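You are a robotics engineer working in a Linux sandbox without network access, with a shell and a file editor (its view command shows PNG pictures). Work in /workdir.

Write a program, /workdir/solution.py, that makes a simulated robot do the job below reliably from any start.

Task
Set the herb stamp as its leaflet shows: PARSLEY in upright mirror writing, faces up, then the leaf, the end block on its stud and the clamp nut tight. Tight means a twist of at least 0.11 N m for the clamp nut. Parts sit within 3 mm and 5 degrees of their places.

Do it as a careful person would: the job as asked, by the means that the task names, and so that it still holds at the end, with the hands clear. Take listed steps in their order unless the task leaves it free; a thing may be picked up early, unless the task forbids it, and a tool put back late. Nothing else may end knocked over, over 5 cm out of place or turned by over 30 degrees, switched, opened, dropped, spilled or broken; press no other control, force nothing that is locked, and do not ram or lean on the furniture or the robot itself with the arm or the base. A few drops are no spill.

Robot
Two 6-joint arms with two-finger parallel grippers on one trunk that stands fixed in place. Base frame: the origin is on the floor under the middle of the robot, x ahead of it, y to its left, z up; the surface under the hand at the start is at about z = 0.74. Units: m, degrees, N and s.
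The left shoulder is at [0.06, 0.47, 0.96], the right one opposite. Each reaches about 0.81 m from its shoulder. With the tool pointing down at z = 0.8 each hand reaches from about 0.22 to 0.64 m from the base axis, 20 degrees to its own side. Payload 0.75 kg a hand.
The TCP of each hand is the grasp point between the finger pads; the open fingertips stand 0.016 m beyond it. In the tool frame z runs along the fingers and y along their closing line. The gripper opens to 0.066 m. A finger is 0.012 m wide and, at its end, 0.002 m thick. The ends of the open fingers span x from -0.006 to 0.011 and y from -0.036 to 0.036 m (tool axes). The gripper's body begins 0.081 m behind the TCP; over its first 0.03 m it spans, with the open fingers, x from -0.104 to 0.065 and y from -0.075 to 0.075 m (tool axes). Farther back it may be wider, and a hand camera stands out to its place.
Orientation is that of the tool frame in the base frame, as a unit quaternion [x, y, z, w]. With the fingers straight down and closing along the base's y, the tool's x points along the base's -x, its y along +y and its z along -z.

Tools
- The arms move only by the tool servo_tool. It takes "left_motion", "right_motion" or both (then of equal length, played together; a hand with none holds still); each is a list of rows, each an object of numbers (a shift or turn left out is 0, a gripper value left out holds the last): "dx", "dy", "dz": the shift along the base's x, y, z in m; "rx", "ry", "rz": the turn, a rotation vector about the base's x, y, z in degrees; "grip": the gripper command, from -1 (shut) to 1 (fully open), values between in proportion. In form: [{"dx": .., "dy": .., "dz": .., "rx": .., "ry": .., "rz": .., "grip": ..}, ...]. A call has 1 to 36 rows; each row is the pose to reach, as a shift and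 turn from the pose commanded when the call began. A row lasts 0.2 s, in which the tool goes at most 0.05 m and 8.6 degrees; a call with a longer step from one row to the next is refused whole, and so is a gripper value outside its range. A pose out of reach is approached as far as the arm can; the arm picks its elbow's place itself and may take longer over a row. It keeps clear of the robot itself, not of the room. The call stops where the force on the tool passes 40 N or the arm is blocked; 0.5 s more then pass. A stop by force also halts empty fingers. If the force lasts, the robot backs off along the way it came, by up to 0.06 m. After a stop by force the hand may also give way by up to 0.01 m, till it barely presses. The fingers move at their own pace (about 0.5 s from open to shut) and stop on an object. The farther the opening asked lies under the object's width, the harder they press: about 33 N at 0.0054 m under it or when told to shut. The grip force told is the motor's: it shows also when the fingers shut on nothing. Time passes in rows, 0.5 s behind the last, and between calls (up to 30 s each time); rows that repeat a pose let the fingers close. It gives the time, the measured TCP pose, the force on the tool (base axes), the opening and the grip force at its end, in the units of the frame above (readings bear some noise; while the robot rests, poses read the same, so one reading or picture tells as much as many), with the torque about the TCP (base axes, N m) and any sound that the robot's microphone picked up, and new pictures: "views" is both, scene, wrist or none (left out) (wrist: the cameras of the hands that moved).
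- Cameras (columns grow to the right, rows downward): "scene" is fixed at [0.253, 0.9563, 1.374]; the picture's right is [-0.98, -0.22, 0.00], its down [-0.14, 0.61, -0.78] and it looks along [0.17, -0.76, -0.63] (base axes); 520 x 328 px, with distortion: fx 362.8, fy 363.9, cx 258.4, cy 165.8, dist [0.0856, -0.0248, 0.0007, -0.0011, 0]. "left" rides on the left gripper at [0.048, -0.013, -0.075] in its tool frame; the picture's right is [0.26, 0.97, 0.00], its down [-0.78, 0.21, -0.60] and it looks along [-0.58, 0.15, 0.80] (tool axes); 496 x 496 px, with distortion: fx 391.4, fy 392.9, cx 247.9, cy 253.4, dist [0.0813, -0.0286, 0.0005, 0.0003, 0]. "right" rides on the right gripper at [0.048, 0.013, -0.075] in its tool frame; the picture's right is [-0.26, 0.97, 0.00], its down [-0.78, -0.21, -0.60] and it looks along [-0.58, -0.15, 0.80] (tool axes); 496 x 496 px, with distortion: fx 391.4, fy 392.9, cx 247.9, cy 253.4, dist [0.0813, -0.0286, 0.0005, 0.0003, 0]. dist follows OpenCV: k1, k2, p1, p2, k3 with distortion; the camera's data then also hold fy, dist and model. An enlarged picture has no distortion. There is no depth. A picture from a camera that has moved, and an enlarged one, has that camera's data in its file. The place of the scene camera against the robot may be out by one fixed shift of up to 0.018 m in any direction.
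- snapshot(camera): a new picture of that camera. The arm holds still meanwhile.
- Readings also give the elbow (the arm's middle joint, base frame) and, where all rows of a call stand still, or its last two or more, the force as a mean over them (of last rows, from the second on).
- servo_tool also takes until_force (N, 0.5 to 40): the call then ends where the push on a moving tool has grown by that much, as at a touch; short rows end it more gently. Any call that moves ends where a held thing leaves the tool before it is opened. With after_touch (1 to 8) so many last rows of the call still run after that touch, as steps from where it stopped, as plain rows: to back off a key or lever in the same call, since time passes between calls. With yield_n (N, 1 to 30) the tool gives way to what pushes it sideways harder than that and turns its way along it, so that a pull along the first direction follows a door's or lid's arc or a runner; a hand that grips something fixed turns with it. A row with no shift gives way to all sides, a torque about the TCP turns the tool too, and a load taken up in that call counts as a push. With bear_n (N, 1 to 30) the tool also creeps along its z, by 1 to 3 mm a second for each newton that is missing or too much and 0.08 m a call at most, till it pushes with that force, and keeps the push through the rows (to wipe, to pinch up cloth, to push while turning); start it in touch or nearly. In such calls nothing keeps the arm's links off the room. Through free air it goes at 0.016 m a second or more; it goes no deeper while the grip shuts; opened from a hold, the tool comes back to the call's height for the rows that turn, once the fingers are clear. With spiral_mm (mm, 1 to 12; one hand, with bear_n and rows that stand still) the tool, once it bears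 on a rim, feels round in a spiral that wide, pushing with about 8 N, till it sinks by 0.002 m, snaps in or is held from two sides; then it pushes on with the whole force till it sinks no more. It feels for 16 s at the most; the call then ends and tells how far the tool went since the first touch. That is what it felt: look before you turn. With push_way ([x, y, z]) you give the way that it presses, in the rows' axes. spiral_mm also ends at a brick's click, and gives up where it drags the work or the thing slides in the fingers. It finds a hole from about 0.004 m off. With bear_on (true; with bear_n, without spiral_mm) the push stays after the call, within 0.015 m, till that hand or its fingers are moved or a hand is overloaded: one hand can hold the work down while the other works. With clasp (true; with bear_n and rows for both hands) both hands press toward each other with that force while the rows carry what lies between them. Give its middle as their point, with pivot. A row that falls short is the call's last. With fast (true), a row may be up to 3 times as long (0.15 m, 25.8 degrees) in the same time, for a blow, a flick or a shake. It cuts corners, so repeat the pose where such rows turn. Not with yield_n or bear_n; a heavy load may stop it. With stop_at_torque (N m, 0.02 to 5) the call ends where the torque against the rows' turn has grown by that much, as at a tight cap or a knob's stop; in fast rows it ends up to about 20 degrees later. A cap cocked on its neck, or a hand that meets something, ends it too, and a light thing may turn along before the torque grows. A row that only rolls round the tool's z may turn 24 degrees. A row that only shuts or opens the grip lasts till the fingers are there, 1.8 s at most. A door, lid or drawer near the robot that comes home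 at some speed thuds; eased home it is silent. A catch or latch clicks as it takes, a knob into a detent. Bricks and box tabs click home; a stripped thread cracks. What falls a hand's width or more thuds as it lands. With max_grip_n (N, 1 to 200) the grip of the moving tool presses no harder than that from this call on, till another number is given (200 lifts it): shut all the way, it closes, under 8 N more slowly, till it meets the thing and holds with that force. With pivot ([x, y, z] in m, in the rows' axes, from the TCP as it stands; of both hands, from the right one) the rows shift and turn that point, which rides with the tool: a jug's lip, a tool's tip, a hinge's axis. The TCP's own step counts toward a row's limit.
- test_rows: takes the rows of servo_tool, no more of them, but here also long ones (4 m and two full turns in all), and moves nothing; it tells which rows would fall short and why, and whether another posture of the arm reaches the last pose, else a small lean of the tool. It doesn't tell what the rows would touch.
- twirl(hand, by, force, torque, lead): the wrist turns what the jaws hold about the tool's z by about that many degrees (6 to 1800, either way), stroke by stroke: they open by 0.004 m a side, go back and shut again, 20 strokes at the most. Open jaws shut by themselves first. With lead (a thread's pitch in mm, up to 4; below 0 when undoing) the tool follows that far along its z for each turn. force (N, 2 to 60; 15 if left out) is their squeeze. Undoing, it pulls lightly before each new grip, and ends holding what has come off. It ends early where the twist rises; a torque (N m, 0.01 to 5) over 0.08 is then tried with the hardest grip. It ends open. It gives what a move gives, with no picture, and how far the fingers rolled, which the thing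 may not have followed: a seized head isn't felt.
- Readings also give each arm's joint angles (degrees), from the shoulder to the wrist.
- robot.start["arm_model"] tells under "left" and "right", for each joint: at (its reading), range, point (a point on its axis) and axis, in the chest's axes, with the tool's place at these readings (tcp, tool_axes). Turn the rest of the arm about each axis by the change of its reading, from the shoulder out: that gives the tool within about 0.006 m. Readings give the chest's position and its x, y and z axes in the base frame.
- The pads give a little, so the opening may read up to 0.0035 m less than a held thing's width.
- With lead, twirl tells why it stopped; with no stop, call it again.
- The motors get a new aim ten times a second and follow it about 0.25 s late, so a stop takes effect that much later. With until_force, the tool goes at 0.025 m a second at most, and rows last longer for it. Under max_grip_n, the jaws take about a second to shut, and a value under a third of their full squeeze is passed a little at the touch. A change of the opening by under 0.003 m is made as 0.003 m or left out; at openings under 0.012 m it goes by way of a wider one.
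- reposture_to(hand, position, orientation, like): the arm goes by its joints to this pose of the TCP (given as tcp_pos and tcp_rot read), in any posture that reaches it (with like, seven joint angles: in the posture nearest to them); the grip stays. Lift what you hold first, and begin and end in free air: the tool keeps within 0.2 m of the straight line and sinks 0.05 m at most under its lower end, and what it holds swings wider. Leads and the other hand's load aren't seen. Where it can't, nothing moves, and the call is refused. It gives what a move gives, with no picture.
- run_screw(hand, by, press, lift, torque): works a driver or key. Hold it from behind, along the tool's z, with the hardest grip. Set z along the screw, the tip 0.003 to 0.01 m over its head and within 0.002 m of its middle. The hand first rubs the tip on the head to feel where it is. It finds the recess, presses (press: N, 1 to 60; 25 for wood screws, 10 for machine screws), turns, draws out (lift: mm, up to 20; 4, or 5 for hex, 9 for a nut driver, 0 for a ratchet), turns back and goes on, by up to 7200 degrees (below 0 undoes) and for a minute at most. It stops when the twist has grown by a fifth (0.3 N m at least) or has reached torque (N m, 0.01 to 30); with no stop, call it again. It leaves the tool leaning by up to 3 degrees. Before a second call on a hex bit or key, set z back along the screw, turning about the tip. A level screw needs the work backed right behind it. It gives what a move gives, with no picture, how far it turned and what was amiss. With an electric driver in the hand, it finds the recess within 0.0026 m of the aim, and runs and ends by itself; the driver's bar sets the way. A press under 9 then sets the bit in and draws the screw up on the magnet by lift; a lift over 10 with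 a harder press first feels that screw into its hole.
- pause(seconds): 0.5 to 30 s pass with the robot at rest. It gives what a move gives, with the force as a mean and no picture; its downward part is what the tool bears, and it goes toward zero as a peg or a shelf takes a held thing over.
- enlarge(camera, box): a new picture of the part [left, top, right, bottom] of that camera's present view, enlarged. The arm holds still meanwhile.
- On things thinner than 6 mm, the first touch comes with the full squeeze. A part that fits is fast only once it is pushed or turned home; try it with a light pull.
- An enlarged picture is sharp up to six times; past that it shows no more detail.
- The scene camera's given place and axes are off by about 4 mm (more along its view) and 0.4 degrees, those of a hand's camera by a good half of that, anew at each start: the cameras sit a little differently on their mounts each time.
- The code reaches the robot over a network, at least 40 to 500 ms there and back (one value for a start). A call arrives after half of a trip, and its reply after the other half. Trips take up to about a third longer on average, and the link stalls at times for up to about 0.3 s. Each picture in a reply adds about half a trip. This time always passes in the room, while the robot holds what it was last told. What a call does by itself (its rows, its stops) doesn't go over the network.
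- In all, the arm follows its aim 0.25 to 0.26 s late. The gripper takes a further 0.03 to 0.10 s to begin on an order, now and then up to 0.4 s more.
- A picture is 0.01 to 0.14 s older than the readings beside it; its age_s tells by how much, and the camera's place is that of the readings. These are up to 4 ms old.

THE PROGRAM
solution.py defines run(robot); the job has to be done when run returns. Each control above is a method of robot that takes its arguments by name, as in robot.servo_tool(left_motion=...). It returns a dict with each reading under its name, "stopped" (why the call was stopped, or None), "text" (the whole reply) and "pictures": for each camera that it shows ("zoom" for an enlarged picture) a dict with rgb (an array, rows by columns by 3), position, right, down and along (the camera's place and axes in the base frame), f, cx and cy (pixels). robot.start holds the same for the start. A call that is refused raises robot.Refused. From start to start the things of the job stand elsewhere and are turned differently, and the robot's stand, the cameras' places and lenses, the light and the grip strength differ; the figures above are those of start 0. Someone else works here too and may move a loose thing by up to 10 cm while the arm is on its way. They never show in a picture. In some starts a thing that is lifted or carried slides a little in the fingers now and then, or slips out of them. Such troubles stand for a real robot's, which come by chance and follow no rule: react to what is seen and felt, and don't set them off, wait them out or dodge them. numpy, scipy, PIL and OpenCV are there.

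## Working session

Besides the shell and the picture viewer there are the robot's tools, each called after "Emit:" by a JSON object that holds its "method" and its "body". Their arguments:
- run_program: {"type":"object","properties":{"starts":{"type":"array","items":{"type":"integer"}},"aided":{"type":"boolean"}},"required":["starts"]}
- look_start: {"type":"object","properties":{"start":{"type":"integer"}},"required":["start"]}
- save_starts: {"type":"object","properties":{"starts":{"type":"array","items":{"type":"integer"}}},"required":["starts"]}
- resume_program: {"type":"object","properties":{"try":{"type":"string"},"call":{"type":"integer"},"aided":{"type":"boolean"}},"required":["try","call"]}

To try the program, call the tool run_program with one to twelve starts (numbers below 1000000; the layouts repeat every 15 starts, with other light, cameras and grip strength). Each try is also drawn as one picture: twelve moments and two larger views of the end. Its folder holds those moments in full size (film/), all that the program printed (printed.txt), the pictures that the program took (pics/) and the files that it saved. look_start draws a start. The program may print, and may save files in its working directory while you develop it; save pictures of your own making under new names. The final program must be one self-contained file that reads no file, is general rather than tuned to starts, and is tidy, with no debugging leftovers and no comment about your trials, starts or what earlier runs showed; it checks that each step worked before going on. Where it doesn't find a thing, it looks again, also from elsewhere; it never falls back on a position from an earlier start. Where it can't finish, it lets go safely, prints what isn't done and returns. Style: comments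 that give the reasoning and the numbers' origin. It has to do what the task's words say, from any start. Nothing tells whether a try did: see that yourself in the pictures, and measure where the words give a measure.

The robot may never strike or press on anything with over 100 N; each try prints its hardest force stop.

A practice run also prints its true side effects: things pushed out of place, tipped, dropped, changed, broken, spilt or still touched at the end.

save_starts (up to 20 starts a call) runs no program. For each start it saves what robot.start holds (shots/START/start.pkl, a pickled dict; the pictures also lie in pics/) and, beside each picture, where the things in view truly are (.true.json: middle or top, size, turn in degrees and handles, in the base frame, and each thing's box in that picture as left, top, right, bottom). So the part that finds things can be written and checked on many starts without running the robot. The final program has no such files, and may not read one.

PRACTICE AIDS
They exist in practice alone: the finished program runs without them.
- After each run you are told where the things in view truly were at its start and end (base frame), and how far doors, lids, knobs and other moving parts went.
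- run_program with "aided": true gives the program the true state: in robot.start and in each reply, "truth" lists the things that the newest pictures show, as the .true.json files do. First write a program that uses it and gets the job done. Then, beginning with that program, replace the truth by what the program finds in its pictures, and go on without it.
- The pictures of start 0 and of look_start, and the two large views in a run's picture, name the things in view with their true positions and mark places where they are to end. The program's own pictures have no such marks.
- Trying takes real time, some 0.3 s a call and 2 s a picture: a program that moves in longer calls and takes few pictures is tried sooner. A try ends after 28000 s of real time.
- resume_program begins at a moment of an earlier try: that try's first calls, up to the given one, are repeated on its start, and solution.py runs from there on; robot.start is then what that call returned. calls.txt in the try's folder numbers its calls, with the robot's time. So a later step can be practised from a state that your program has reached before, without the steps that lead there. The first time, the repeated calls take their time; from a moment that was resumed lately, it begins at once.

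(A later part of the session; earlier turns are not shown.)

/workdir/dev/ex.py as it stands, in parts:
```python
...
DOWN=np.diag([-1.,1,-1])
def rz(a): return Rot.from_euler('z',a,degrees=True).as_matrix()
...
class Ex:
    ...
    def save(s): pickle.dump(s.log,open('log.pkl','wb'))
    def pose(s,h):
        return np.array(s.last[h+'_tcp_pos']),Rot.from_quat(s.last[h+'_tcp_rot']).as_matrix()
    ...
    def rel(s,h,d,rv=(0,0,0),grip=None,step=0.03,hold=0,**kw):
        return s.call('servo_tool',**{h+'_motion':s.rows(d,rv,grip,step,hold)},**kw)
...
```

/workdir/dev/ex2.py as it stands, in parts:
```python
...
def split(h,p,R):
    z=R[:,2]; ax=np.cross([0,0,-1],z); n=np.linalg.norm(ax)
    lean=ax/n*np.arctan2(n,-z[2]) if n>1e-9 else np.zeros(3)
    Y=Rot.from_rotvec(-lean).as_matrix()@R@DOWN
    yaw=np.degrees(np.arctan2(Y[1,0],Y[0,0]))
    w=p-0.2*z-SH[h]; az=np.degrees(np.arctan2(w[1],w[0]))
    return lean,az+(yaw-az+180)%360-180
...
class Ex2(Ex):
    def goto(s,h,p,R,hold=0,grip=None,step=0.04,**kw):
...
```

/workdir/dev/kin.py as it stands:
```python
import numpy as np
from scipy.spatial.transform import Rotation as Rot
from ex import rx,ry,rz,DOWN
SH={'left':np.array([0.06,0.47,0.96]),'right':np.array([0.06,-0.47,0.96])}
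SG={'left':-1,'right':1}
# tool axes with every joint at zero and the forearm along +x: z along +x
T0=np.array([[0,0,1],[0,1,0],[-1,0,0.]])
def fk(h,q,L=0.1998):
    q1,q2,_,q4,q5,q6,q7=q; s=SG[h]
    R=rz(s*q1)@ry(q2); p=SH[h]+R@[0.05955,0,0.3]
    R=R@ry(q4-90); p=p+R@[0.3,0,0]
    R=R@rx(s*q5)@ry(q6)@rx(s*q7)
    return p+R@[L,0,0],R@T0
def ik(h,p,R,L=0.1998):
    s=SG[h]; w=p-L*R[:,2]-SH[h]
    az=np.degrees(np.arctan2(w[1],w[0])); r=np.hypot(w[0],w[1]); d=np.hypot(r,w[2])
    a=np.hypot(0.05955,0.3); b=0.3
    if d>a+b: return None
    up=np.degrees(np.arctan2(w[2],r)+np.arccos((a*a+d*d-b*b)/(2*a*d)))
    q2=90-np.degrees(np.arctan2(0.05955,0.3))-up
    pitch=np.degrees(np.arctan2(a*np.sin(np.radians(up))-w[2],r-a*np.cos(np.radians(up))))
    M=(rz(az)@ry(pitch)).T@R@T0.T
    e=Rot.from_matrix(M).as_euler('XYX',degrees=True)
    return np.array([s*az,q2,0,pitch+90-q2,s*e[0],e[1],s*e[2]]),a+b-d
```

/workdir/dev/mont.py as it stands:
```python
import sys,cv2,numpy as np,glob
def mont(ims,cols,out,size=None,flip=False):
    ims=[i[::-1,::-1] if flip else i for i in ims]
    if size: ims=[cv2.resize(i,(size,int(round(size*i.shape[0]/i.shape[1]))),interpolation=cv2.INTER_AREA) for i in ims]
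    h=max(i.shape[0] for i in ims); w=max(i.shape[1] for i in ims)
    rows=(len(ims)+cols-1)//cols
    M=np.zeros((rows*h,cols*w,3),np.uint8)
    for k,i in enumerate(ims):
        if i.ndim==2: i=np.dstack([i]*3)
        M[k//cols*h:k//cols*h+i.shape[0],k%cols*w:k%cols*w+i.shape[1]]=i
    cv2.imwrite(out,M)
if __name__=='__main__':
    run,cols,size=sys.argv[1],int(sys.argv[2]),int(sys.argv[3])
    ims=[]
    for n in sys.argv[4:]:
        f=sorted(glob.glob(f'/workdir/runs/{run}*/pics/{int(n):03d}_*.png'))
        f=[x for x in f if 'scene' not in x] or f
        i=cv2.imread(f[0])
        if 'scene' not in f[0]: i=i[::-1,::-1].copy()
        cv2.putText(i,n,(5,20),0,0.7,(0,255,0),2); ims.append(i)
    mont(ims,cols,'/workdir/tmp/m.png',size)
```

View /workdir/tmp/m.png

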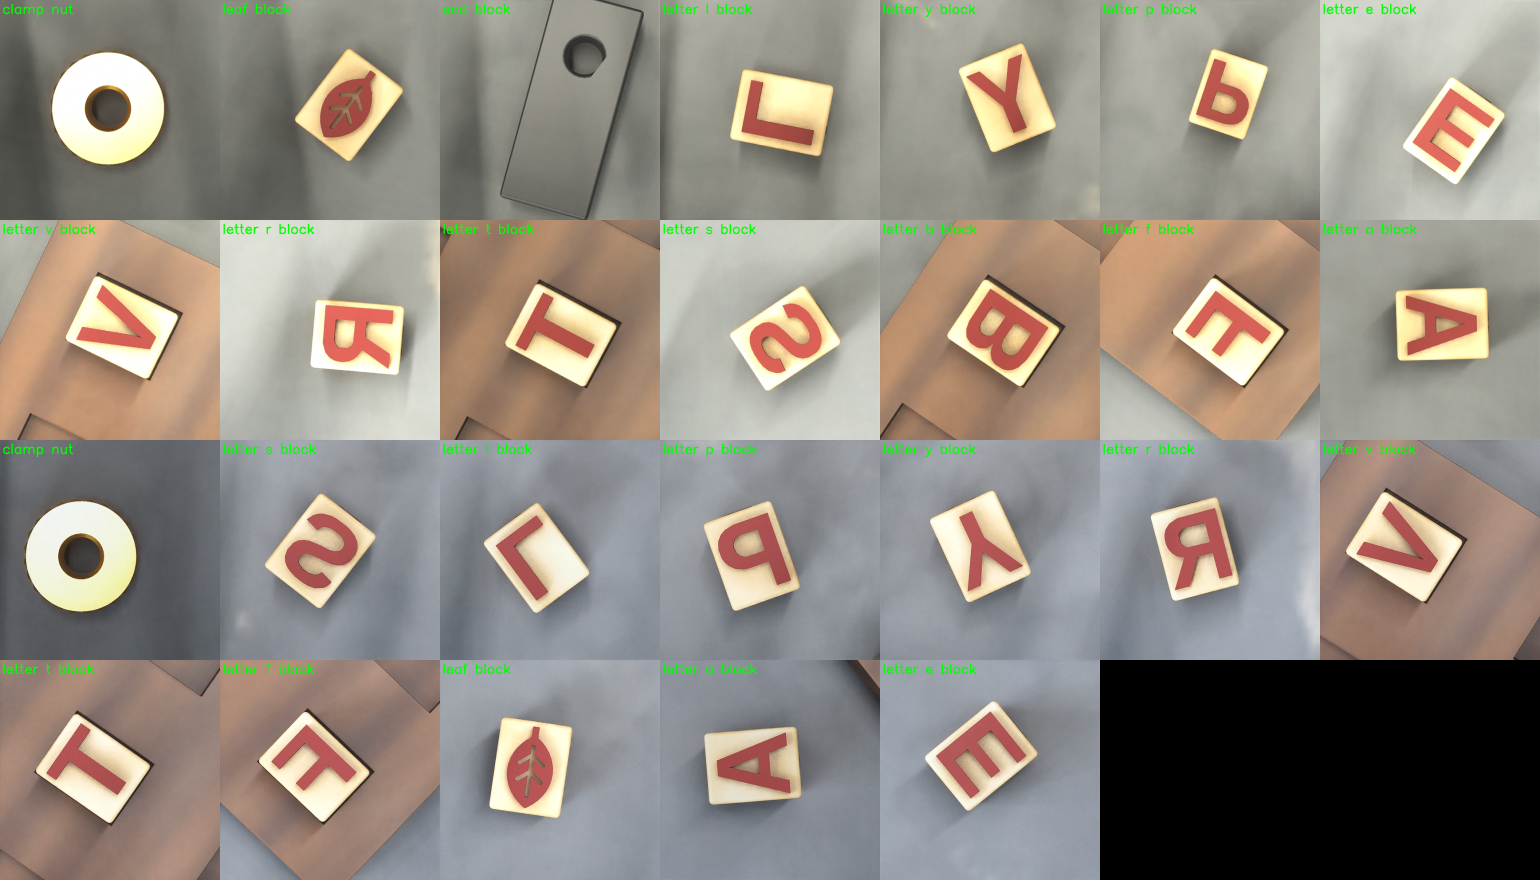

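```bash
cd /workdir; cat > solution.py <<'EOF'
import sys; sys.path.insert(0,'/workdir/dev')
from ex2 import *
def run(robot):
    e=Ex2(robot)
    h='left'
    e.rel('right',[0,-0.2,0.05])
    e.goto(h,[0.35,0.2,1.0],DOWN,views='both')
    H=dict(e.truth['stamp holder']); u=rz(H['yaw'])[:,0]
    def err(p,R,tag):
        a,B=e.pose(h); print(tag,np.round((a-p)*1000,1),np.round(Rot.from_matrix(B@R.T).as_rotvec(degrees=True),1),e.last['left_wrist_force'],e.last['left_gripper_width'],e.last['left_grasp_force'],e.last['stopped'])
    for n,flip,x in (('letter e block',0,0.0),('letter s block',180,-0.022)):
        t=e.truth[n]; c=np.array(t['centre']); R=rz(t['yaw']+flip)@DOWN
        p=np.array([c[0],c[1],0.82])
        e.goto(h,p,R,hold=2,grip=0.4); err(p,R,'above')
        e.goto(h,p,R,hold=2,views='wrist'); err(p,R,'above')
        p[2]=0.772
        e.goto(h,p,R,hold=2,step=0.02); err(p,R,'down')
        e.goto(h,p,R,hold=2,views='wrist'); err(p,R,'down')
        e.rel(h,[0,0,0],grip=-1,hold=3,views='wrist'); err(p,R,'shut')
        p[2]=0.83
        e.goto(h,p,R,hold=2,views='wrist'); err(p,R,'up')
        R=rz(H['yaw']+flip)@DOWN; p=np.array(H['centre'])+u*x; p[2]=0.83
        e.goto(h,p,R,hold=2); err(p,R,'over')
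        p[2]=0.795
        for k in range(4):
            e.goto(h,p,R,hold=2,views='both' if k==3 else 'none'); err(p,R,'hover')
        if not flip:
            for ax in range(3):
                for k in [1]*6+[-1]*12+[1]*6:
                    d=np.zeros(3); d[ax]=0.0007*k
                    e.rel(h,d); err(p,R,'step %d %d'%(ax,k))
            e.goto(h,p,R,hold=2)
        p[2]=0.780
        e.goto(h,p,R,hold=2,step=0.005,views='both'); err(p,R,'in')
        e.rel(h,[0,0,0],grip=0.1,hold=3,views='wrist'); err(p,R,'open')
        e.rel(h,[0,0,0.05],views='both')
    e.save()
EOF
```

```text
(no output)
```

Emit:
{"method": "run_program", "body": {"starts": [14], "aided": true}}

```text
start 14: the program ran to its end; ended at 119 s after 105 calls; force stops 0; side effects: none; picture: runs/006_start14/film.png
truly, at the start (base frame, m): stamp holder middle [0.385, 0.156, 0.758], turned 12.0 degrees; letter e block middle [0.388, 0.281, 0.755], turned -21.0 degrees; letter s block middle [0.355, 0.364, 0.755], turned -32.0 degrees; letter a block middle [0.669, 0.466, 0.755], turned 136.0 degrees; letter p block middle [0.632, 0.22, 0.755], turned 3.0 degrees; leaf block middle [0.402, 0.001, 0.755], turned -46.0 degrees; letter y block middle [0.598, 0.116, 0.755], turned -146.0 degrees; letter r block middle [0.295, 0.294, 0.755], turned -87.0 degrees; letter l block middle [0.558, 0.042, 0.755], turned 83.0 degrees; end block middle [0.464, 0.036, 0.748], turned 73.0 degrees; clamp nut middle [0.437, -0.074, 0.746], turned 36.0 degrees; letter f block middle [0.487, 0.413, 0.763], turned -90.0 degrees; letter t block middle [0.539, 0.329, 0.763], turned -90.0 degrees; letter board middle [0.539, 0.35, 0.746], turned -90.0 degrees; letter b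 block middle [0.591, 0.371, 0.763], turned -90.0 degrees; letter v block middle [0.591, 0.287, 0.763], turned -90.0 degrees
truly, at the end (base frame, m): stamp holder middle [0.385, 0.156, 0.758], turned 12.0 degrees; letter e block middle [0.391, 0.16, 0.766], turned 9.0 degrees; letter s block middle [0.372, 0.156, 0.766], turned 7.0 degrees; letter a block middle [0.669, 0.466, 0.755], turned 136.0 degrees; letter p block middle [0.632, 0.22, 0.755], turned 3.0 degrees; letter y block middle [0.598, 0.116, 0.755], turned -146.0 degrees; letter l block middle [0.558, 0.042, 0.755], turned 83.0 degrees; end block middle [0.464, 0.036, 0.748], turned 73.0 degrees; clamp nut middle [0.437, -0.074, 0.746], turned 36.0 degrees; letter t block middle [0.539, 0.329, 0.763], turned -90.0 degrees; letter v block middle [0.591, 0.287, 0.763], turned -90.0 degrees; letter board middle [0.539, 0.35, 0.746], turned -90.0 degrees; letter f block middle [0.487, 0.413, 0.763], turned -90.0 degrees; thumb nut middle [0.444, -0.22, 0.747], turned -90.0 degrees; herb marker middle [0.659, 0.085, 0.743], turned -86.0 degrees; letter b block middle [0.591, 0.371, 0.763], turned -90.0 degrees
[-1.5  2.3 -4.6] [0.7 0.7 0.2] [0.6, -1.8, -1.5] 0.0211 20.0 None
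step 2 -1 [-1.5  2.4 -4.6] [0.7 0.7 0.2] [0.6, -1.0, -1.4] 0.0211 20.1 None
step 2 -1 [-1.6  2.4 -4.6] [0.7 0.7 0.2] [1.3, -1.1, 0.1] 0.0211 19.5 None
step 2 -1 [-1.3  2.2 -4.6] [0.6 0.5 0.2] [1.6, -1.2, -1.1] 0.0211 20.1 None
step 2 -1 [-1.2  2.1 -4.6] [0.6 0.5 0.2] [0.7, -0.4, -0.4] 0.0211 20.1 None
step 2 -1 [-1.2  2.1 -4.7] [0.6 0.5 0.2] [0.0, 0.1, -0.3] 0.0211 20.2 None
step 2 -1 [-1.   1.9 -4.7] [0.6 0.4 0.2] [0.4, -0.9, 0.3] 0.0211 20.2 None
step 2 -1 [-1.   2.  -4.7] [0.6 0.4 0.2] [0.0, -0.9, 0.1] 0.0211 20.1 None
step 2 -1 [-0.9  1.6 -4.5] [0.5 0.4 0.2] [-0.9, -1.0, 1.7] 0.0211 19.9 None
step 2 -1 [-0.5  1.2 -4.6] [0.4 0.3 0.2] [0.0, -0.2, 0.1] 0.0211 19.8 None
step 2 -1 [-0.2  0.9 -4.8] [0.3 0.1 0.2] [0.0, 0.0, 1.3] 0.0211 20.2 None
step 2 -1 [-0.2  0.9 -4.9] [0.3 0.1 0.2] [-0.8, -0.2, 1.6] 0.0211 19.9 None
step 2 -1 [-0.2  1.  -5.5] [0.3 0.1 0.2] [0.5, 1.3, 0.7] 0.0211 20.5 None
step 2 1 [-0.2  1.1 -5.6] [0.3 0.1 0.2] [-0.2, -0.2, 0.0] 0.0211 20.1 None
step 2 1 [-0.3  1.1 -5.7] [0.3 0.1 0.2] [-0.6, 0.4, 0.2] 0.0211 20.0 None
step 2 1 [-0.5  1.4 -5.8] [0.3 0.3 0.2] [0.1, 0.2, -0.8] 0.0211 19.9 None
step 2 1 [-0.7  1.7 -5.6] [0.4 0.3 0.2] [0.4, -0.8, -0.7] 0.0211 20.3 None
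step 2 1 [-0.7  1.8 -5.7] [0.4 0.3 0.2] [-0.1, -0.5, 0.0] 0.0211 19.6 None
step 2 1 [-1.1  2.1 -5.7] [0.5 0.4 0.2] [0.3, -0.7, -0.2] 0.0211 20.0 None
in [ 3.9 -2.4  9.6] [-0.7 -1.1 -0.1] [1.0, 0.5, 0.5] 0.0211 20.5 None
open [ 4.1 -2.7  9.3] [-0.8 -1.2 -0.1] [1.2, -0.5, 1.4] 0.036 0.1 None
above [ 3.1 -6.5 11.6] [ 3.1  1.3 -0.5] [2.4, -1.5, -1.8] 0.0461 0.0 None
above [ 0.1 -0.3  0.7] [-0.  -0.1  0.5] [3.0, -2.3, -1.6] 0.0461 0.0 None
down [ 1.7 -0.7  5.2] [-0.3 -1.2 -0. ] [0.3, 0.1, 1.1] 0.0461 0.1 None
down [-3.6  1.9 -1.1] [-0.2  0.6 -0.2] [-1.0, 0.4, 1.4] 0.0461 0.0 None
shut [-4.5  2.2 -1.3] [-0.1  0.9 -0. ] [-2.1, 1.2, 0.7] 0.0211 20.1 None
up [-1.9  1.7 -7.8] [ 0.3  1.1 -0. ] [0.0, 0.7, -2.0] 0.0211 20.3 None
over [4.3 2.3 2.8] [ 2.2 -0.8  0.7] [-1.1, 1.6, 0.3] 0.0211 19.6 None
hover [ 0.6 -4.3  3.7] [-0.6 -0.5 -0.3] [0.0, -0.2, 1.5] 0.0211 19.8 None
hover [-0.9 -1.5  0.5] [-0.3 -0.3 -0.3] [0.6, 0.0, 0.7] 0.0211 20.4 None
hover [-1.1  1.8 -1.6] [ 0.2  0.3 -0.1] [-1.1, 0.9, 1.4] 0.0211 19.9 None
hover [-1.5  2.4 -1.7] [ 0.6  0.5 -0.1] [-2.0, 2.6, 0.6] 0.0211 19.8 None
in [ 2.9 -1.7  6.5] [-0.5 -0.5 -0.1] [-2.6, 2.2, 9.4] 0.0211 20.0 None
open [ 2.3 -1.9  2.6] [-0.4 -0.3 -0.1] [-0.1, 0.4, 1.6] 0.036 0.0 None
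```

```bash
cd /workdir; head -62 runs/006_start14/printed.txt | cut -c1-75; ls runs/006_start14/pics/*.png | xargs -n1 basename | tr '\n' ' '
```

```text
above [ 0.5 -4.9  6. ] [-0.7 -0.5  0.5] [0.4, -0.4, 1.6] 0.0461 0.0 None
above [ 0.   0.4 -0.4] [-0.3  0.1 -0.2] [0.2, -0.2, 0.6] 0.0461 0.1 None
down [-2.1  3.9 -0.8] [ 0.4  0.4 -0.1] [0.0, 1.2, 1.7] 0.0461 0.1 None
down [-1.2  2.6 -1.5] [0.2 0.2 0. ] [-1.1, 1.1, 0.7] 0.0461 0.0 None
shut [-1.2  2.4 -1.5] [0.3 0.2 0.2] [-2.1, 0.8, 0.3] 0.0211 20.4 None
up [-2.5  1.3 -8.2] [0.7 1.2 0.3] [-0.6, 0.9, -1.9] 0.0211 19.7 None
over [ 3.1 -1.9  6. ] [ 0.8 -1.4 -0.7] [-2.5, 2.8, 0.3] 0.0211 19.7 None
hover [ 1.3 -4.9  4.2] [-0.3 -0.7  0.2] [0.2, -0.6, 1.6] 0.0211 20.2 None
hover [0.3 0.2 0.1] [-0.2 -0.   0.2] [1.2, -0.2, 1.6] 0.0211 19.8 None
hover [ 0.3  1.2 -0.4] [-0.1 -0.   0.1] [-0.4, 0.9, 0.4] 0.0211 20.5 None
hover [-0.6  2.4 -1.5] [0.2 0.3 0.1] [-0.5, 1.2, -0.1] 0.0211 19.8 None
step 0 1 [-0.7  2.6 -2.5] [0.3 0.4 0.1] [-1.2, 1.1, 0.4] 0.0211 20.2 None
step 0 1 [-0.6  2.6 -2.6] [0.3 0.4 0.1] [-1.8, 1.5, 1.3] 0.0211 20.4 None
step 0 1 [-0.9  2.9 -3.6] [0.5 0.5 0.1] [-2.8, 2.0, 1.1] 0.0211 19.8 None
step 0 1 [-0.7  2.8 -3.5] [0.5 0.5 0.1] [-3.3, 1.8, 1.1] 0.0211 19.8 None
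step 0 1 [-0.4  2.5 -3.8] [0.5 0.5 0.1] [-1.9, 2.8, -0.1] 0.0211 20.5 None
step 0 1 [-0.3  2.2 -3.9] [0.5 0.5 0.1] [-2.6, 2.4, 0.6] 0.0211 19.5 None
step 0 -1 [-0.1  2.1 -3.8] [0.5 0.5 0.1] [-1.9, 1.5, 0.6] 0.0211 19.4 None
step 0 -1 [ 0.   2.1 -3.8] [0.5 0.4 0.1] [-2.7, 1.9, 0.8] 0.0211 20.8 None
step 0 -1 [ 0.1  2.  -3.8] [0.5 0.4 0.1] [-1.4, 0.4, 0.7] 0.0211 19.8 None
step 0 -1 [ 0.2  2.  -3.8] [0.5 0.4 0.1] [0.6, 1.0, 0.4] 0.0211 19.5 None
step 0 -1 [ 0.5  1.7 -4. ] [0.4 0.4 0.1] [0.7, -0.6, 0.4] 0.0211 19.5 None
step 0 -1 [ 0.5  1.7 -4.1] [0.4 0.4 0.1] [0.3, -1.3, 0.5] 0.0211 20.4 None
step 0 -1 [ 0.4  1.8 -4.2] [0.4 0.4 0.1] [0.9, -0.7, -0.8] 0.0211 20.4 None
step 0 -1 [-0.6  3.  -5.2] [0.6 0.5 0.1] [2.0, -0.7, -0.4] 0.0211 20.3 None
step 0 -1 [-0.8  3.2 -5.4] [0.6 0.5 0.2] [2.6, -0.8, 0.1] 0.0211 20.0 None
step 0 -1 [-1.1  3.  -5.5] [0.6 0.5 0.2] [1.8, -0.3, 0.0] 0.0211 19.9 None
step 0 -1 [-2.5  3.  -6.5] [0.6 0.5 0.2] [1.5, -1.6, -0.3] 0.0211 19.4 None
step 0 -1 [-2.7  3.  -6.5] [0.6 0.5 0.2] [1.9, -0.6, -0.3] 0.0211 20.7 None
step 0 1 [-2.8  3.1 -6.5] [0.8 0.5 0.2] [1.1, -0.7, -0.6] 0.0211 20.1 None
step 0 1 [-2.9  3.1 -6.5] [0.8 0.5 0.2] [1.6, -1.0, -1.2] 0.0211 19.9 None
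step 0 1 [-2.9  3.1 -6.6] [0.8 0.5 0.2] [0.6, -0.8, -0.2] 0.0211 20.2 None
step 0 1 [-3.1  3.4 -6.7] [0.6 0.6 0.2] [-0.7, 1.3, -0.6] 0.0211 20.0 None
step 0 1 [-3.1  3.4 -6.7] [0.6 0.6 0.2] [-1.6, 1.4, -0.9] 0.0211 19.9 None
step 0 1 [-3.   3.4 -6.6] [0.6 0.6 0.2] [-0.9, 0.0, -0.1] 0.0211 20.0 None
step 1 1 [-2.9  3.3 -6.5] [0.6 0.6 0.2] [-0.7, 0.1, 0.1] 0.0211 19.5 None
step 1 1 [-2.9  3.3 -6.5] [0.6 0.6 0.2] [0.5, -1.3, -0.3] 0.0211 19.8 None
step 1 1 [-2.6  3.1 -6.5] [0.6 0.5 0.1] [0.4, -1.7, -0.8] 0.0211 20.1 None
step 1 1 [-2.6  3.2 -6.6] [0.6 0.5 0.1] [1.4, -1.0, 0.9] 0.0211 20.2 None
step 1 1 [-2.5  3.9 -6.8] [0.8 0.5 0.1] [0.7, -1.6, -1.8] 0.0211 20.2 None
step 1 1 [-2.6  4.1 -6.8] [0.6 0.6 0.2] [1.5, -2.4, 0.0] 0.0211 19.7 None
step 1 -1 [-2.6  4.2 -6.8] [0.6 0.6 0.1] [-0.1, -0.4, -0.5] 0.0211 20.4 Non
step 1 -1 [-2.6  4.2 -6.8] [0.6 0.6 0.1] [0.2, -1.6, -0.4] 0.0211 19.6 None
step 1 -1 [-2.6  4.3 -6.8] [0.6 0.6 0.1] [0.2, -1.0, 0.5] 0.0211 19.3 None
step 1 -1 [-2.6  4.4 -6.8] [0.7 0.7 0.1] [-0.9, 0.9, -1.2] 0.0211 20.0 None
step 1 -1 [-2.7  4.4 -6.7] [0.7 0.7 0.1] [-0.8, 0.3, -0.1] 0.0211 20.0 None
step 1 -1 [-2.7  4.6 -6.7] [0.7 0.7 0.1] [-1.5, 1.1, -0.4] 0.0211 19.3 None
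step 1 -1 [-2.6  4.5 -6.7] [0.7 0.7 0.1] [-0.9, 2.1, -0.2] 0.0211 19.9 None
step 1 -1 [-2.5  4.3 -6.4] [0.7 0.7 0.2] [-1.7, 1.9, 0.6] 0.0211 19.7 None
step 1 -1 [-2.4  4.1 -6.3] [0.7 0.7 0.2] [-1.9, 0.9, -0.1] 0.0211 19.7 None
step 1 -1 [-1.7  3.  -5.6] [0.8 0.5 0.2] [-1.8, 1.8, 0.1] 0.0211 19.6 None
step 1 -1 [-1.6  2.8 -5.5] [0.6 0.5 0.2] [-2.1, 2.3, 1.4] 0.0211 19.7 None
step 1 -1 [-1.   1.6 -4.1] [0.6 0.4 0.2] [-2.0, 2.5, 1.4] 0.0211 20.1 None
step 1 1 [-0.9  1.5 -4. ] [0.6 0.4 0.2] [-1.0, 2.6, 0.9] 0.0211 20.1 None
step 1 1 [-0.9  1.3 -4. ] [0.5 0.4 0.2] [-1.3, 1.7, 0.8] 0.0211 20.1 None
step 1 1 [-0.8  1.2 -4. ] [0.5 0.4 0.2] [-0.9, 0.9, 0.0] 0.0211 19.9 None
step 1 1 [-0.8  1.2 -4.1] [0.5 0.4 0.2] [-1.2, 0.5, 0.5] 0.0211 19.3 None
step 1 1 [-0.3  0.8 -4.1] [0.4 0.3 0.2] [0.9, 0.2, 0.3] 0.0211 20.1 None
step 1 1 [-0.3  0.8 -4.2] [0.4 0.3 0.2] [0.5, -0.1, -0.3] 0.0211 19.5 None
step 2 1 [-0.4  0.9 -4.3] [0.4 0.3 0.2] [0.8, -0.7, 0.1] 0.0211 19.7 None
step 2 1 [-0.4  1.  -4.3] [0.4 0.4 0.2] [1.1, -0.9, -0.6] 0.0211 20.0 None
step 2 1 [-0.7  1.3 -4.4] [0.5 0.4 0.2] [0.4, -1.9, -1.3] 0.0211 19.6 None
000_left.png 000_right.png 000_scene.png 002_left.png 002_scene.png 004_left.png 007_left.png 008_left.png 009_left.png 015_left.png 015_scene.png 101_left.png 101_scene.png 102_left.png 103_left.png 103_scene.png 105_left.png 108_left.png 109_left.png 110_left.png 119_left.png 119_scene.png 120_left.png 120_scene.png 121_left.png 122_left.png 122_scene.png 
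```

```bash
cd /workdir; python3 dev/mont.py 006 4 390 4 7 8 9 15 101 102 103 119 120 121 122
```

```text
(no output)
```

View /workdir/tmp/m.png

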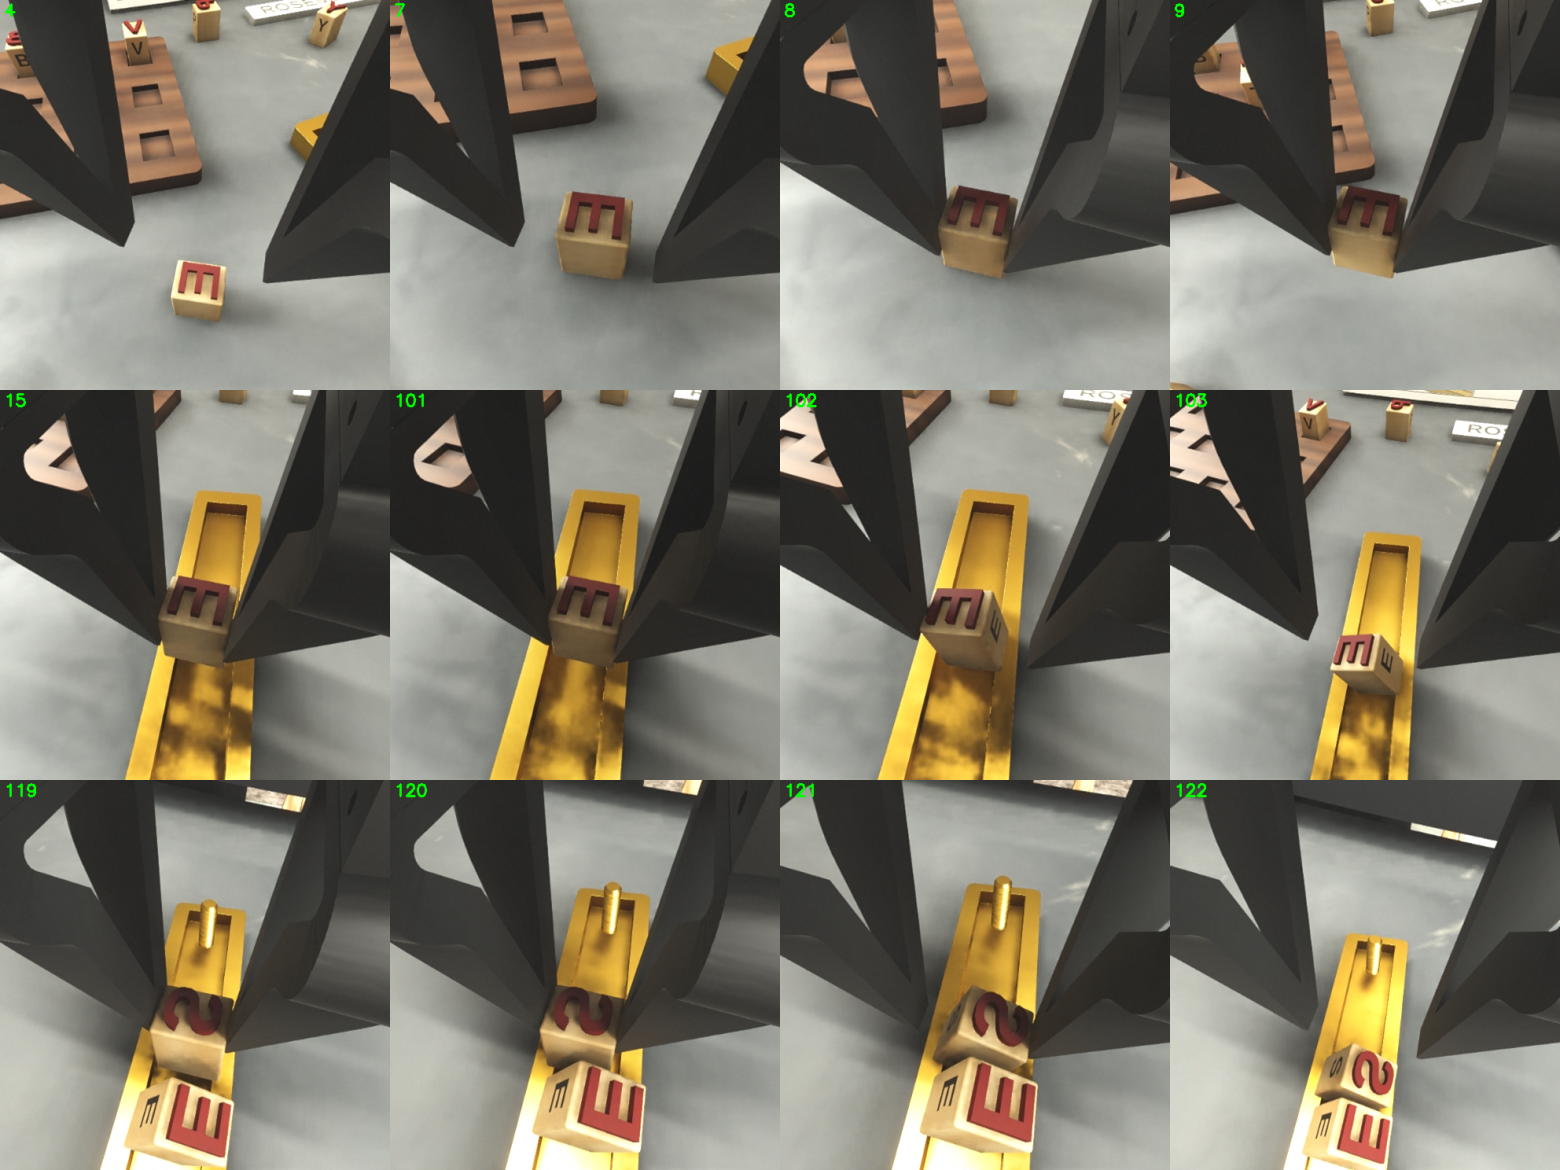

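```bash
cd /workdir/dev; cat > plot.py <<'EOF'
import cv2,numpy as np
def panel(series,w=760,h=200,title='',scatter=False):
    im=np.full((h,w,3),255,np.uint8)
    xs=np.concatenate([np.asarray(s[0],float) for s in series]); ys=np.concatenate([np.asarray(s[1],float) for s in series])
    x0,x1,y0,y1=xs.min(),xs.max()+1e-9,np.nanmin(ys),np.nanmax(ys)+1e-9
    f=lambda x,y:(int(50+(x-x0)/(x1-x0)*(w-60)),int(h-15-(y-y0)/(y1-y0)*(h-30)))
    for y in np.linspace(y0,y1,5):
        cv2.line(im,f(x0,y),f(x1,y),(225,225,225),1); cv2.putText(im,'%.2f'%y,(0,f(x0,y)[1]+4),0,0.38,(0,0,0),1)
    if y0<0<y1: cv2.line(im,f(x0,0),f(x1,0),(120,120,120),1)
    cv2.putText(im,'%s  x:%.2f..%.2f'%(title,x0,x1),(60,11),0,0.42,(0,0,0),1)
    for (x,y),c in zip(series,[(255,0,0),(0,0,255),(0,150,0),(200,0,200),(0,160,200),(90,90,90)]*3):
        p=[f(a,b) for a,b in zip(x,y) if np.isfinite(b)]
        if not scatter: cv2.polylines(im,[np.array(p)],False,c,1,cv2.LINE_AA)
        for q in p: cv2.circle(im,q,2,c,-1)
    return im
EOF
cat > t2.py <<'EOF'
import pickle,sys
from kin import *
from plot import *
from mont import mont
def track(run,h='left'):
    log=pickle.load(open(f'/workdir/runs/{run}/log.pkl','rb'))
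    r=log[0][2]; p=np.array(r[h+'_tcp_pos']); R=Rot.from_quat(r[h+'_tcp_rot']).as_matrix()
    out=[]
    for n,kw,r in log[1:]:
        if n!='servo_tool': continue
        if h+'_motion' in kw:
            w=kw[h+'_motion'][-1]
            p=p+[w['dx'],w['dy'],w['dz']]; R=Rot.from_rotvec([w['rx'],w['ry'],w['rz']],degrees=True).as_matrix()@R
        qc=ik(h,p,R)[0]; qm=ik(h,np.array(r[h+'_tcp_pos']),Rot.from_quat(r[h+'_tcp_rot']).as_matrix())[0]
        out.append((r['time_s'],qc,qm))
    return np.array([o[0] for o in out]),np.array([o[1] for o in out]),np.array([o[2] for o in out])
if __name__=='__main__':
    t,qc,qm=track(sys.argv[1])
    ims=[]; n=np.arange(len(t)); a,b=int(sys.argv[2]),int(sys.argv[3])
    for j in (0,1,3,4,5,6):
        ims.append(panel([(n,(qc-qm)[:,j])],title='cmd-meas q%d'%(j+1)))
        ims.append(panel([(n[a:b],qc[a:b,j]),(n[a:b],qm[a:b,j])],title='cmd(blue), meas(red) q%d'%(j+1)))
    mont(ims,2,'/workdir/tmp/m.png')
EOF
python3 t2.py 006_start14 10 88
```

```text
(no output)
```

View /workdir/tmp/m.png

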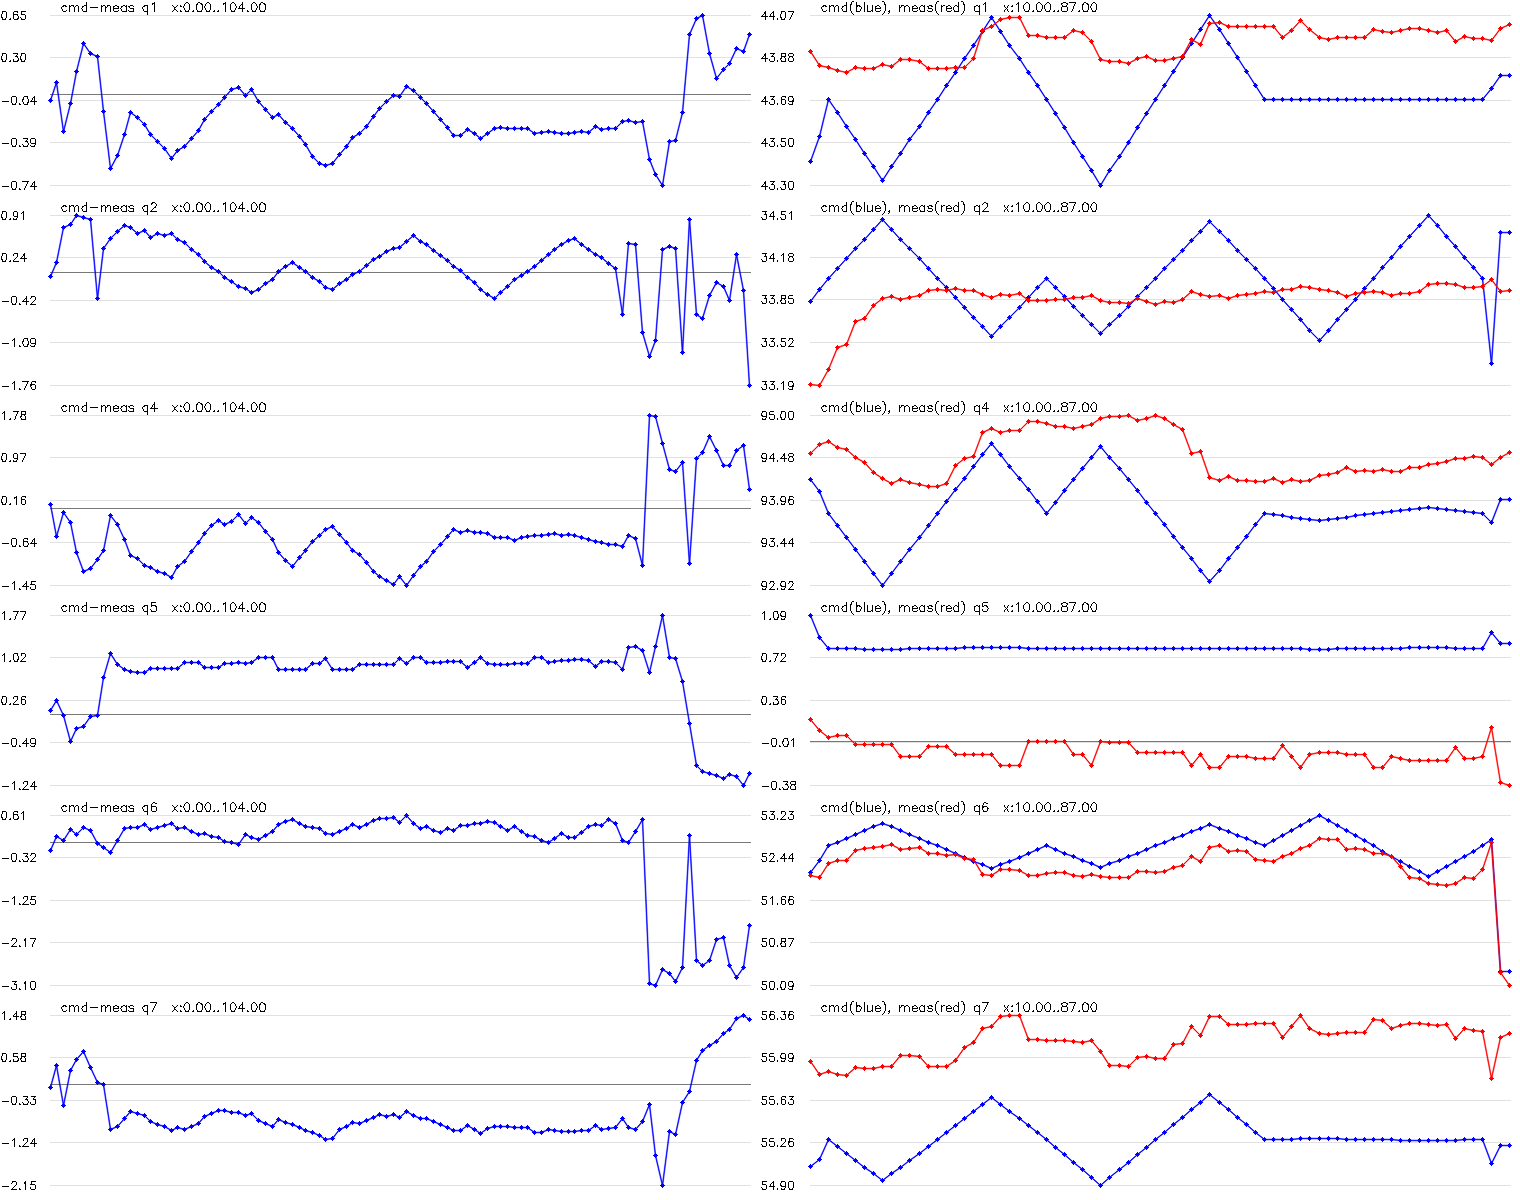

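```bash
cd /workdir/dev; cat > t2.py <<'EOF'
import pickle,sys
from kin import *
from plot import *
from mont import mont
from scipy.optimize import least_squares
def track(log,x,h='left'):
    r=log[0][2]; p=np.array(r[h+'_tcp_pos'])+x[:3]/1000; R=Rot.from_rotvec(x[3:],degrees=True).as_matrix()@Rot.from_quat(r[h+'_tcp_rot']).as_matrix()
    out=[]
    for n,kw,r in log[1:]:
        if n!='servo_tool': continue
        if h+'_motion' in kw:
            w=kw[h+'_motion'][-1]
            p=p+[w['dx'],w['dy'],w['dz']]; R=Rot.from_rotvec([w['rx'],w['ry'],w['rz']],degrees=True).as_matrix()@R
        k=ik(h,p,R); m=ik(h,np.array(r[h+'_tcp_pos']),Rot.from_quat(r[h+'_tcp_rot']).as_matrix())
        if k is None or m is None: out.append((0,np.zeros(7),np.zeros(7))); continue
        out.append((r['time_s'],k[0],m[0]))
    return np.array([o[0] for o in out]),np.array([o[1] for o in out]),np.array([o[2] for o in out])
if __name__=='__main__':
  ims=[]
  for run in ['006_start14','005_start14','005_start8','004_start0']:
    log=pickle.load(open(f'/workdir/runs/{run}/log.pkl','rb'))
    def res(x):
        t,qc,qm=track(log,x); return (qc-qm).ravel()
    x=least_squares(res,np.zeros(6),loss='soft_l1',diff_step=None,x_scale=1).x
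    print(run,np.round(x,2),log[0][2]['left_tcp_rot'],np.round(Rot.from_matrix(DOWN@Rot.from_quat(log[0][2]['left_tcp_rot']).as_matrix().T).as_rotvec(degrees=True),2))
    t,qc,qm=track(log,x); n=np.arange(len(t))
    if run[:3]=='006' or run=='005_start8':
      for j in (0,1,3,4,5,6):
        dq=np.diff(qc[:,j],prepend=qc[0,j])
        ims.append(panel([(np.arcsinh(dq*2),(qc-qm)[:,j])],w=380,title='cmd-meas q%d vs asinh step'%(j+1),scatter=True))
  mont(ims,3,'/workdir/tmp/m.png')
EOF
python3 t2.py
```

```text
006_start14 [ 1.41 -0.5   3.31 -0.23 -1.03  0.03] [0.0, 1.0, 0.003, -0.009] [-0.34 -1.03  0.  ]
005_start14 [ 1.17 -0.14  3.5   0.04 -1.34  0.01] [0.0, 1.0, 0.003, -0.009] [-0.34 -1.03  0.  ]
005_start8 [-1.48 -0.44  2.58 -0.21 -1.2   0.09] [0.001, 1.0, 0.007, -0.009] [-0.8  -1.03  0.11]
004_start0 [-30.29  37.14  21.8   -0.1    0.7    1.63] [0.001, 1.0, 0.003, -0.01] [-0.34 -1.15  0.11]
```

View /workdir/tmp/m.png

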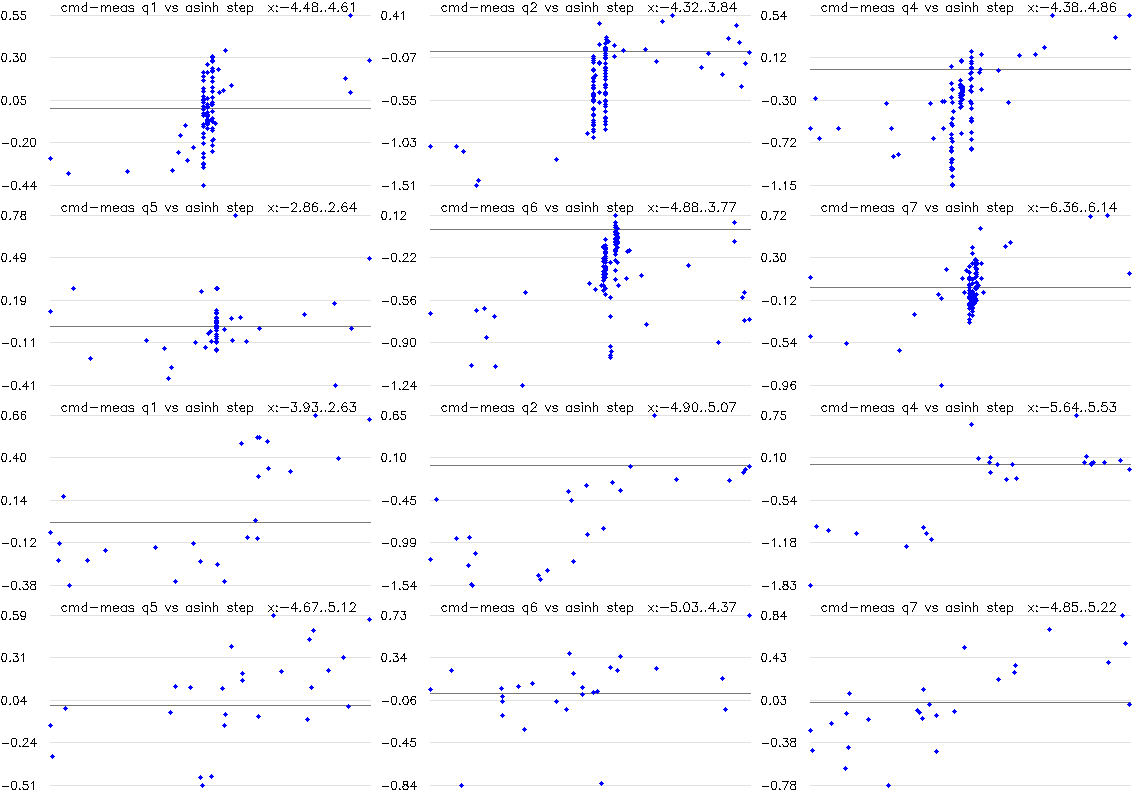

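```bash
cd /workdir/dev; cat > glyph_extract.py <<'EOF'
import pickle,cv2,numpy as np
from mont import mont
from ex import rz
S=40 # px per mm
acc={}
for run in ['005_start14','005_start8']:
    log=pickle.load(open(f'/workdir/runs/{run}/log.pkl','rb'))
    T={}
    for n,kw,r in log:
        for t in r.get('truth') or []: T[t['name']]=t
    for i,(n,kw,r) in enumerate(log):
        if n!='note' or 'block' not in kw or 'end' in kw: continue
        c=log[i+1][2]['pictures']['zoom']; im=c['rgb'].astype(np.float32)
        R,G,B=im[...,0],im[...,1],im[...,2]
        red=(R-G)/(R+G+1)
        g=cv2.GaussianBlur(G,(0,0),1)
        rm=(red>0.2)&((R-G)>2.2*(G-B))
        nl,lab,st,ce=cv2.connectedComponentsWithStats(rm.astype(np.uint8)); k=1+np.argmax(st[1:,4]); rm=lab==k
        # block top: bright in R
        sb=cv2.GaussianBlur(R+G,(0,0),1)
        inner=np.median(sb[(cv2.dilate(rm.astype(np.uint8),np.ones((25,25)))>0)&~(cv2.dilate(rm.astype(np.uint8),np.ones((9,9)))>0)])
        ring=(cv2.dilate(rm.astype(np.uint8),np.ones((171,171)))>0)&~(cv2.dilate(rm.astype(np.uint8),np.ones((151,151)))>0)
        out=np.percentile(sb[ring],70)
        m=(sb>0.5*inner+0.5*out)|(cv2.dilate(rm.astype(np.uint8),np.ones((7,7)))>0)
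        m=cv2.morphologyEx(m.astype(np.uint8),cv2.MORPH_OPEN,np.ones((5,5)))
        nl,lab=cv2.connectedComponents(m); m=lab==lab[rm][0]
        (cx,cy),(w,h),a=cv2.minAreaRect(np.argwhere(m)[:,::-1].astype(np.float32))
        up=rz(T[kw]['yaw'])[:,1]; up=np.array([up@c['right'],up@c['down']])
        cands=[np.array([np.cos(np.radians(a+90*k)),np.sin(np.radians(a+90*k))]) for k in range(4)]
        ey=max(cands,key=lambda v:v@up); ex=np.array([-ey[1],ey[0]])
        dist=c['position'][2]-T[kw]['foot_top_z'][1]
        print(run,kw,'w,h px',round(min(w,h),1),round(max(w,h),1),'ratio',round(min(w,h)/max(w,h)*22,2),'nominal dist',round(dist*1000,1),'from size',round(c['f']*22/max(w,h)-2.5,1))
        sc=max(w,h)/22*(dist+0.0025)/dist
        # canonical image: x right, y up
        M=np.array([[ex[0],-ey[0],0],[ex[1],-ey[1],0]])*sc/S
        M[:,2]=np.array([cx,cy])-M[:,:2]@[12*S,14*S]
        gg=cv2.warpAffine(G,M,(24*S,28*S),flags=cv2.INTER_CUBIC|cv2.WARP_INVERSE_MAP)
        rr=cv2.warpAffine(R-G,M,(24*S,28*S),flags=cv2.INTER_CUBIC|cv2.WARP_INVERSE_MAP)
        rd=cv2.warpAffine(red,M,(24*S,28*S),flags=cv2.INTER_CUBIC|cv2.WARP_INVERSE_MAP)
        hi=np.median(red[rm]); soft=np.clip((rd-0.05)/(hi-0.05),0,1)
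        reg=cv2.dilate(cv2.warpAffine(rm.astype(np.uint8),M,(24*S,28*S),flags=cv2.WARP_INVERSE_MAP),np.ones((21,21)))
        soft*=reg
        ys,xs=np.nonzero(soft>0.45)
        print('     bbox x',(xs.min()-12*S)/S,(xs.max()-12*S)/S,'y',(14*S-ys.max())/S,(14*S-ys.min())/S)
        acc.setdefault(kw.split()[-2],[]).append(soft)
pickle.dump(acc,open('/workdir/tmp/glyph_soft.pkl','wb'))
mont([(np.dstack([v[0],v[-1],v[-1]])*255).astype(np.uint8) for v in acc.values()],6,'/workdir/tmp/m.png',240)
EOF
python3 glyph_extract.py | paste - - | cut -c1-190
```

```text
005_start14 leaf block w,h px 158.3 205.3 ratio 16.97 nominal dist 170.5 from size 171.2	     bbox x -5.325 5.475 y -9.675 9.6
005_start14 letter l block w,h px 161.2 208.8 ratio 16.99 nominal dist 168.1 from size 168.2	     bbox x -6.125 6.325 y -8.4 8.3
005_start14 letter y block w,h px 158.2 205.9 ratio 16.9 nominal dist 170.9 from size 170.6	     bbox x -7.05 7.075 y -8.3 8.4
005_start14 letter p block w,h px 133.9 173.3 ratio 16.99 nominal dist 203.0 from size 203.2	     bbox x -6.75 6.9 y -8.25 8.425
005_start14 letter e block w,h px 151.1 195.2 ratio 17.02 nominal dist 178.5 from size 180.1	     bbox x -6.775 6.775 y -8.325 8.325
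005_start14 letter v block w,h px 160.8 208.6 ratio 16.96 nominal dist 167.7 from size 168.4	     bbox x -7.075 7.025 y -8.25 8.375
005_start14 letter r block w,h px 154.0 199.0 ratio 17.02 nominal dist 174.2 from size 176.6	     bbox x -7.0 7.25 y -8.375 8.35
005_start14 letter t block w,h px 158.7 205.7 ratio 16.97 nominal dist 169.7 from size 170.8	     bbox x -7.175 7.05 y -8.3 8.35
005_start14 letter s block w,h px 156.5 202.2 ratio 17.03 nominal dist 171.3 from size 173.8	     bbox x -6.975 6.925 y -8.325 8.325
005_start14 letter b block w,h px 158.4 205.5 ratio 16.95 nominal dist 170.2 from size 171.0	     bbox x -7.25 7.1 y -8.325 8.35
005_start14 letter f block w,h px 156.8 203.4 ratio 16.96 nominal dist 171.4 from size 172.8	     bbox x -6.125 6.125 y -8.35 8.3
005_start14 letter a block w,h px 158.5 205.1 ratio 17.0 nominal dist 170.3 from size 171.3	     bbox x -7.075 7.125 y -8.475 8.25
005_start8 letter s block w,h px 161.9 210.0 ratio 16.96 nominal dist 170.6 from size 167.3	     bbox x -7.025 6.925 y -8.325 8.325
005_start8 letter l block w,h px 155.1 201.2 ratio 16.96 nominal dist 178.0 from size 174.7	     bbox x -6.175 6.225 y -8.375 8.35
005_start8 letter p block w,h px 162.0 209.6 ratio 17.01 nominal dist 170.2 from size 167.6	     bbox x -6.85 6.825 y -8.4 8.325
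005_start8 letter y block w,h px 161.2 208.3 ratio 17.03 nominal dist 171.4 from size 168.7	     bbox x -7.175 7.05 y -8.35 8.4
005_start8 letter r block w,h px 156.2 203.6 ratio 16.88 nominal dist 175.7 from size 172.6	     bbox x -7.05 7.225 y -8.325 8.35
005_start8 letter v block w,h px 164.6 213.2 ratio 16.99 nominal dist 167.3 from size 164.7	     bbox x -7.175 7.075 y -8.325 8.375
005_start8 letter t block w,h px 161.1 208.7 ratio 16.99 nominal dist 170.8 from size 168.4	     bbox x -7.175 7.1 y -8.35 8.325
005_start8 letter f block w,h px 156.9 203.3 ratio 16.98 nominal dist 175.3 from size 172.9	     bbox x -6.175 6.15 y -8.375 8.325
005_start8 leaf block w,h px 160.3 207.7 ratio 16.98 nominal dist 171.1 from size 169.1	     bbox x -5.35 5.45 y -9.675 9.6
005_start8 letter a block w,h px 160.6 208.0 ratio 16.99 nominal dist 170.8 from size 168.9	     bbox x -7.175 7.1 y -8.4 8.35
005_start8 letter e block w,h px 159.3 207.1 ratio 16.92 nominal dist 172.7 from size 169.7	     bbox x -6.8 6.725 y -8.35 8.275
```

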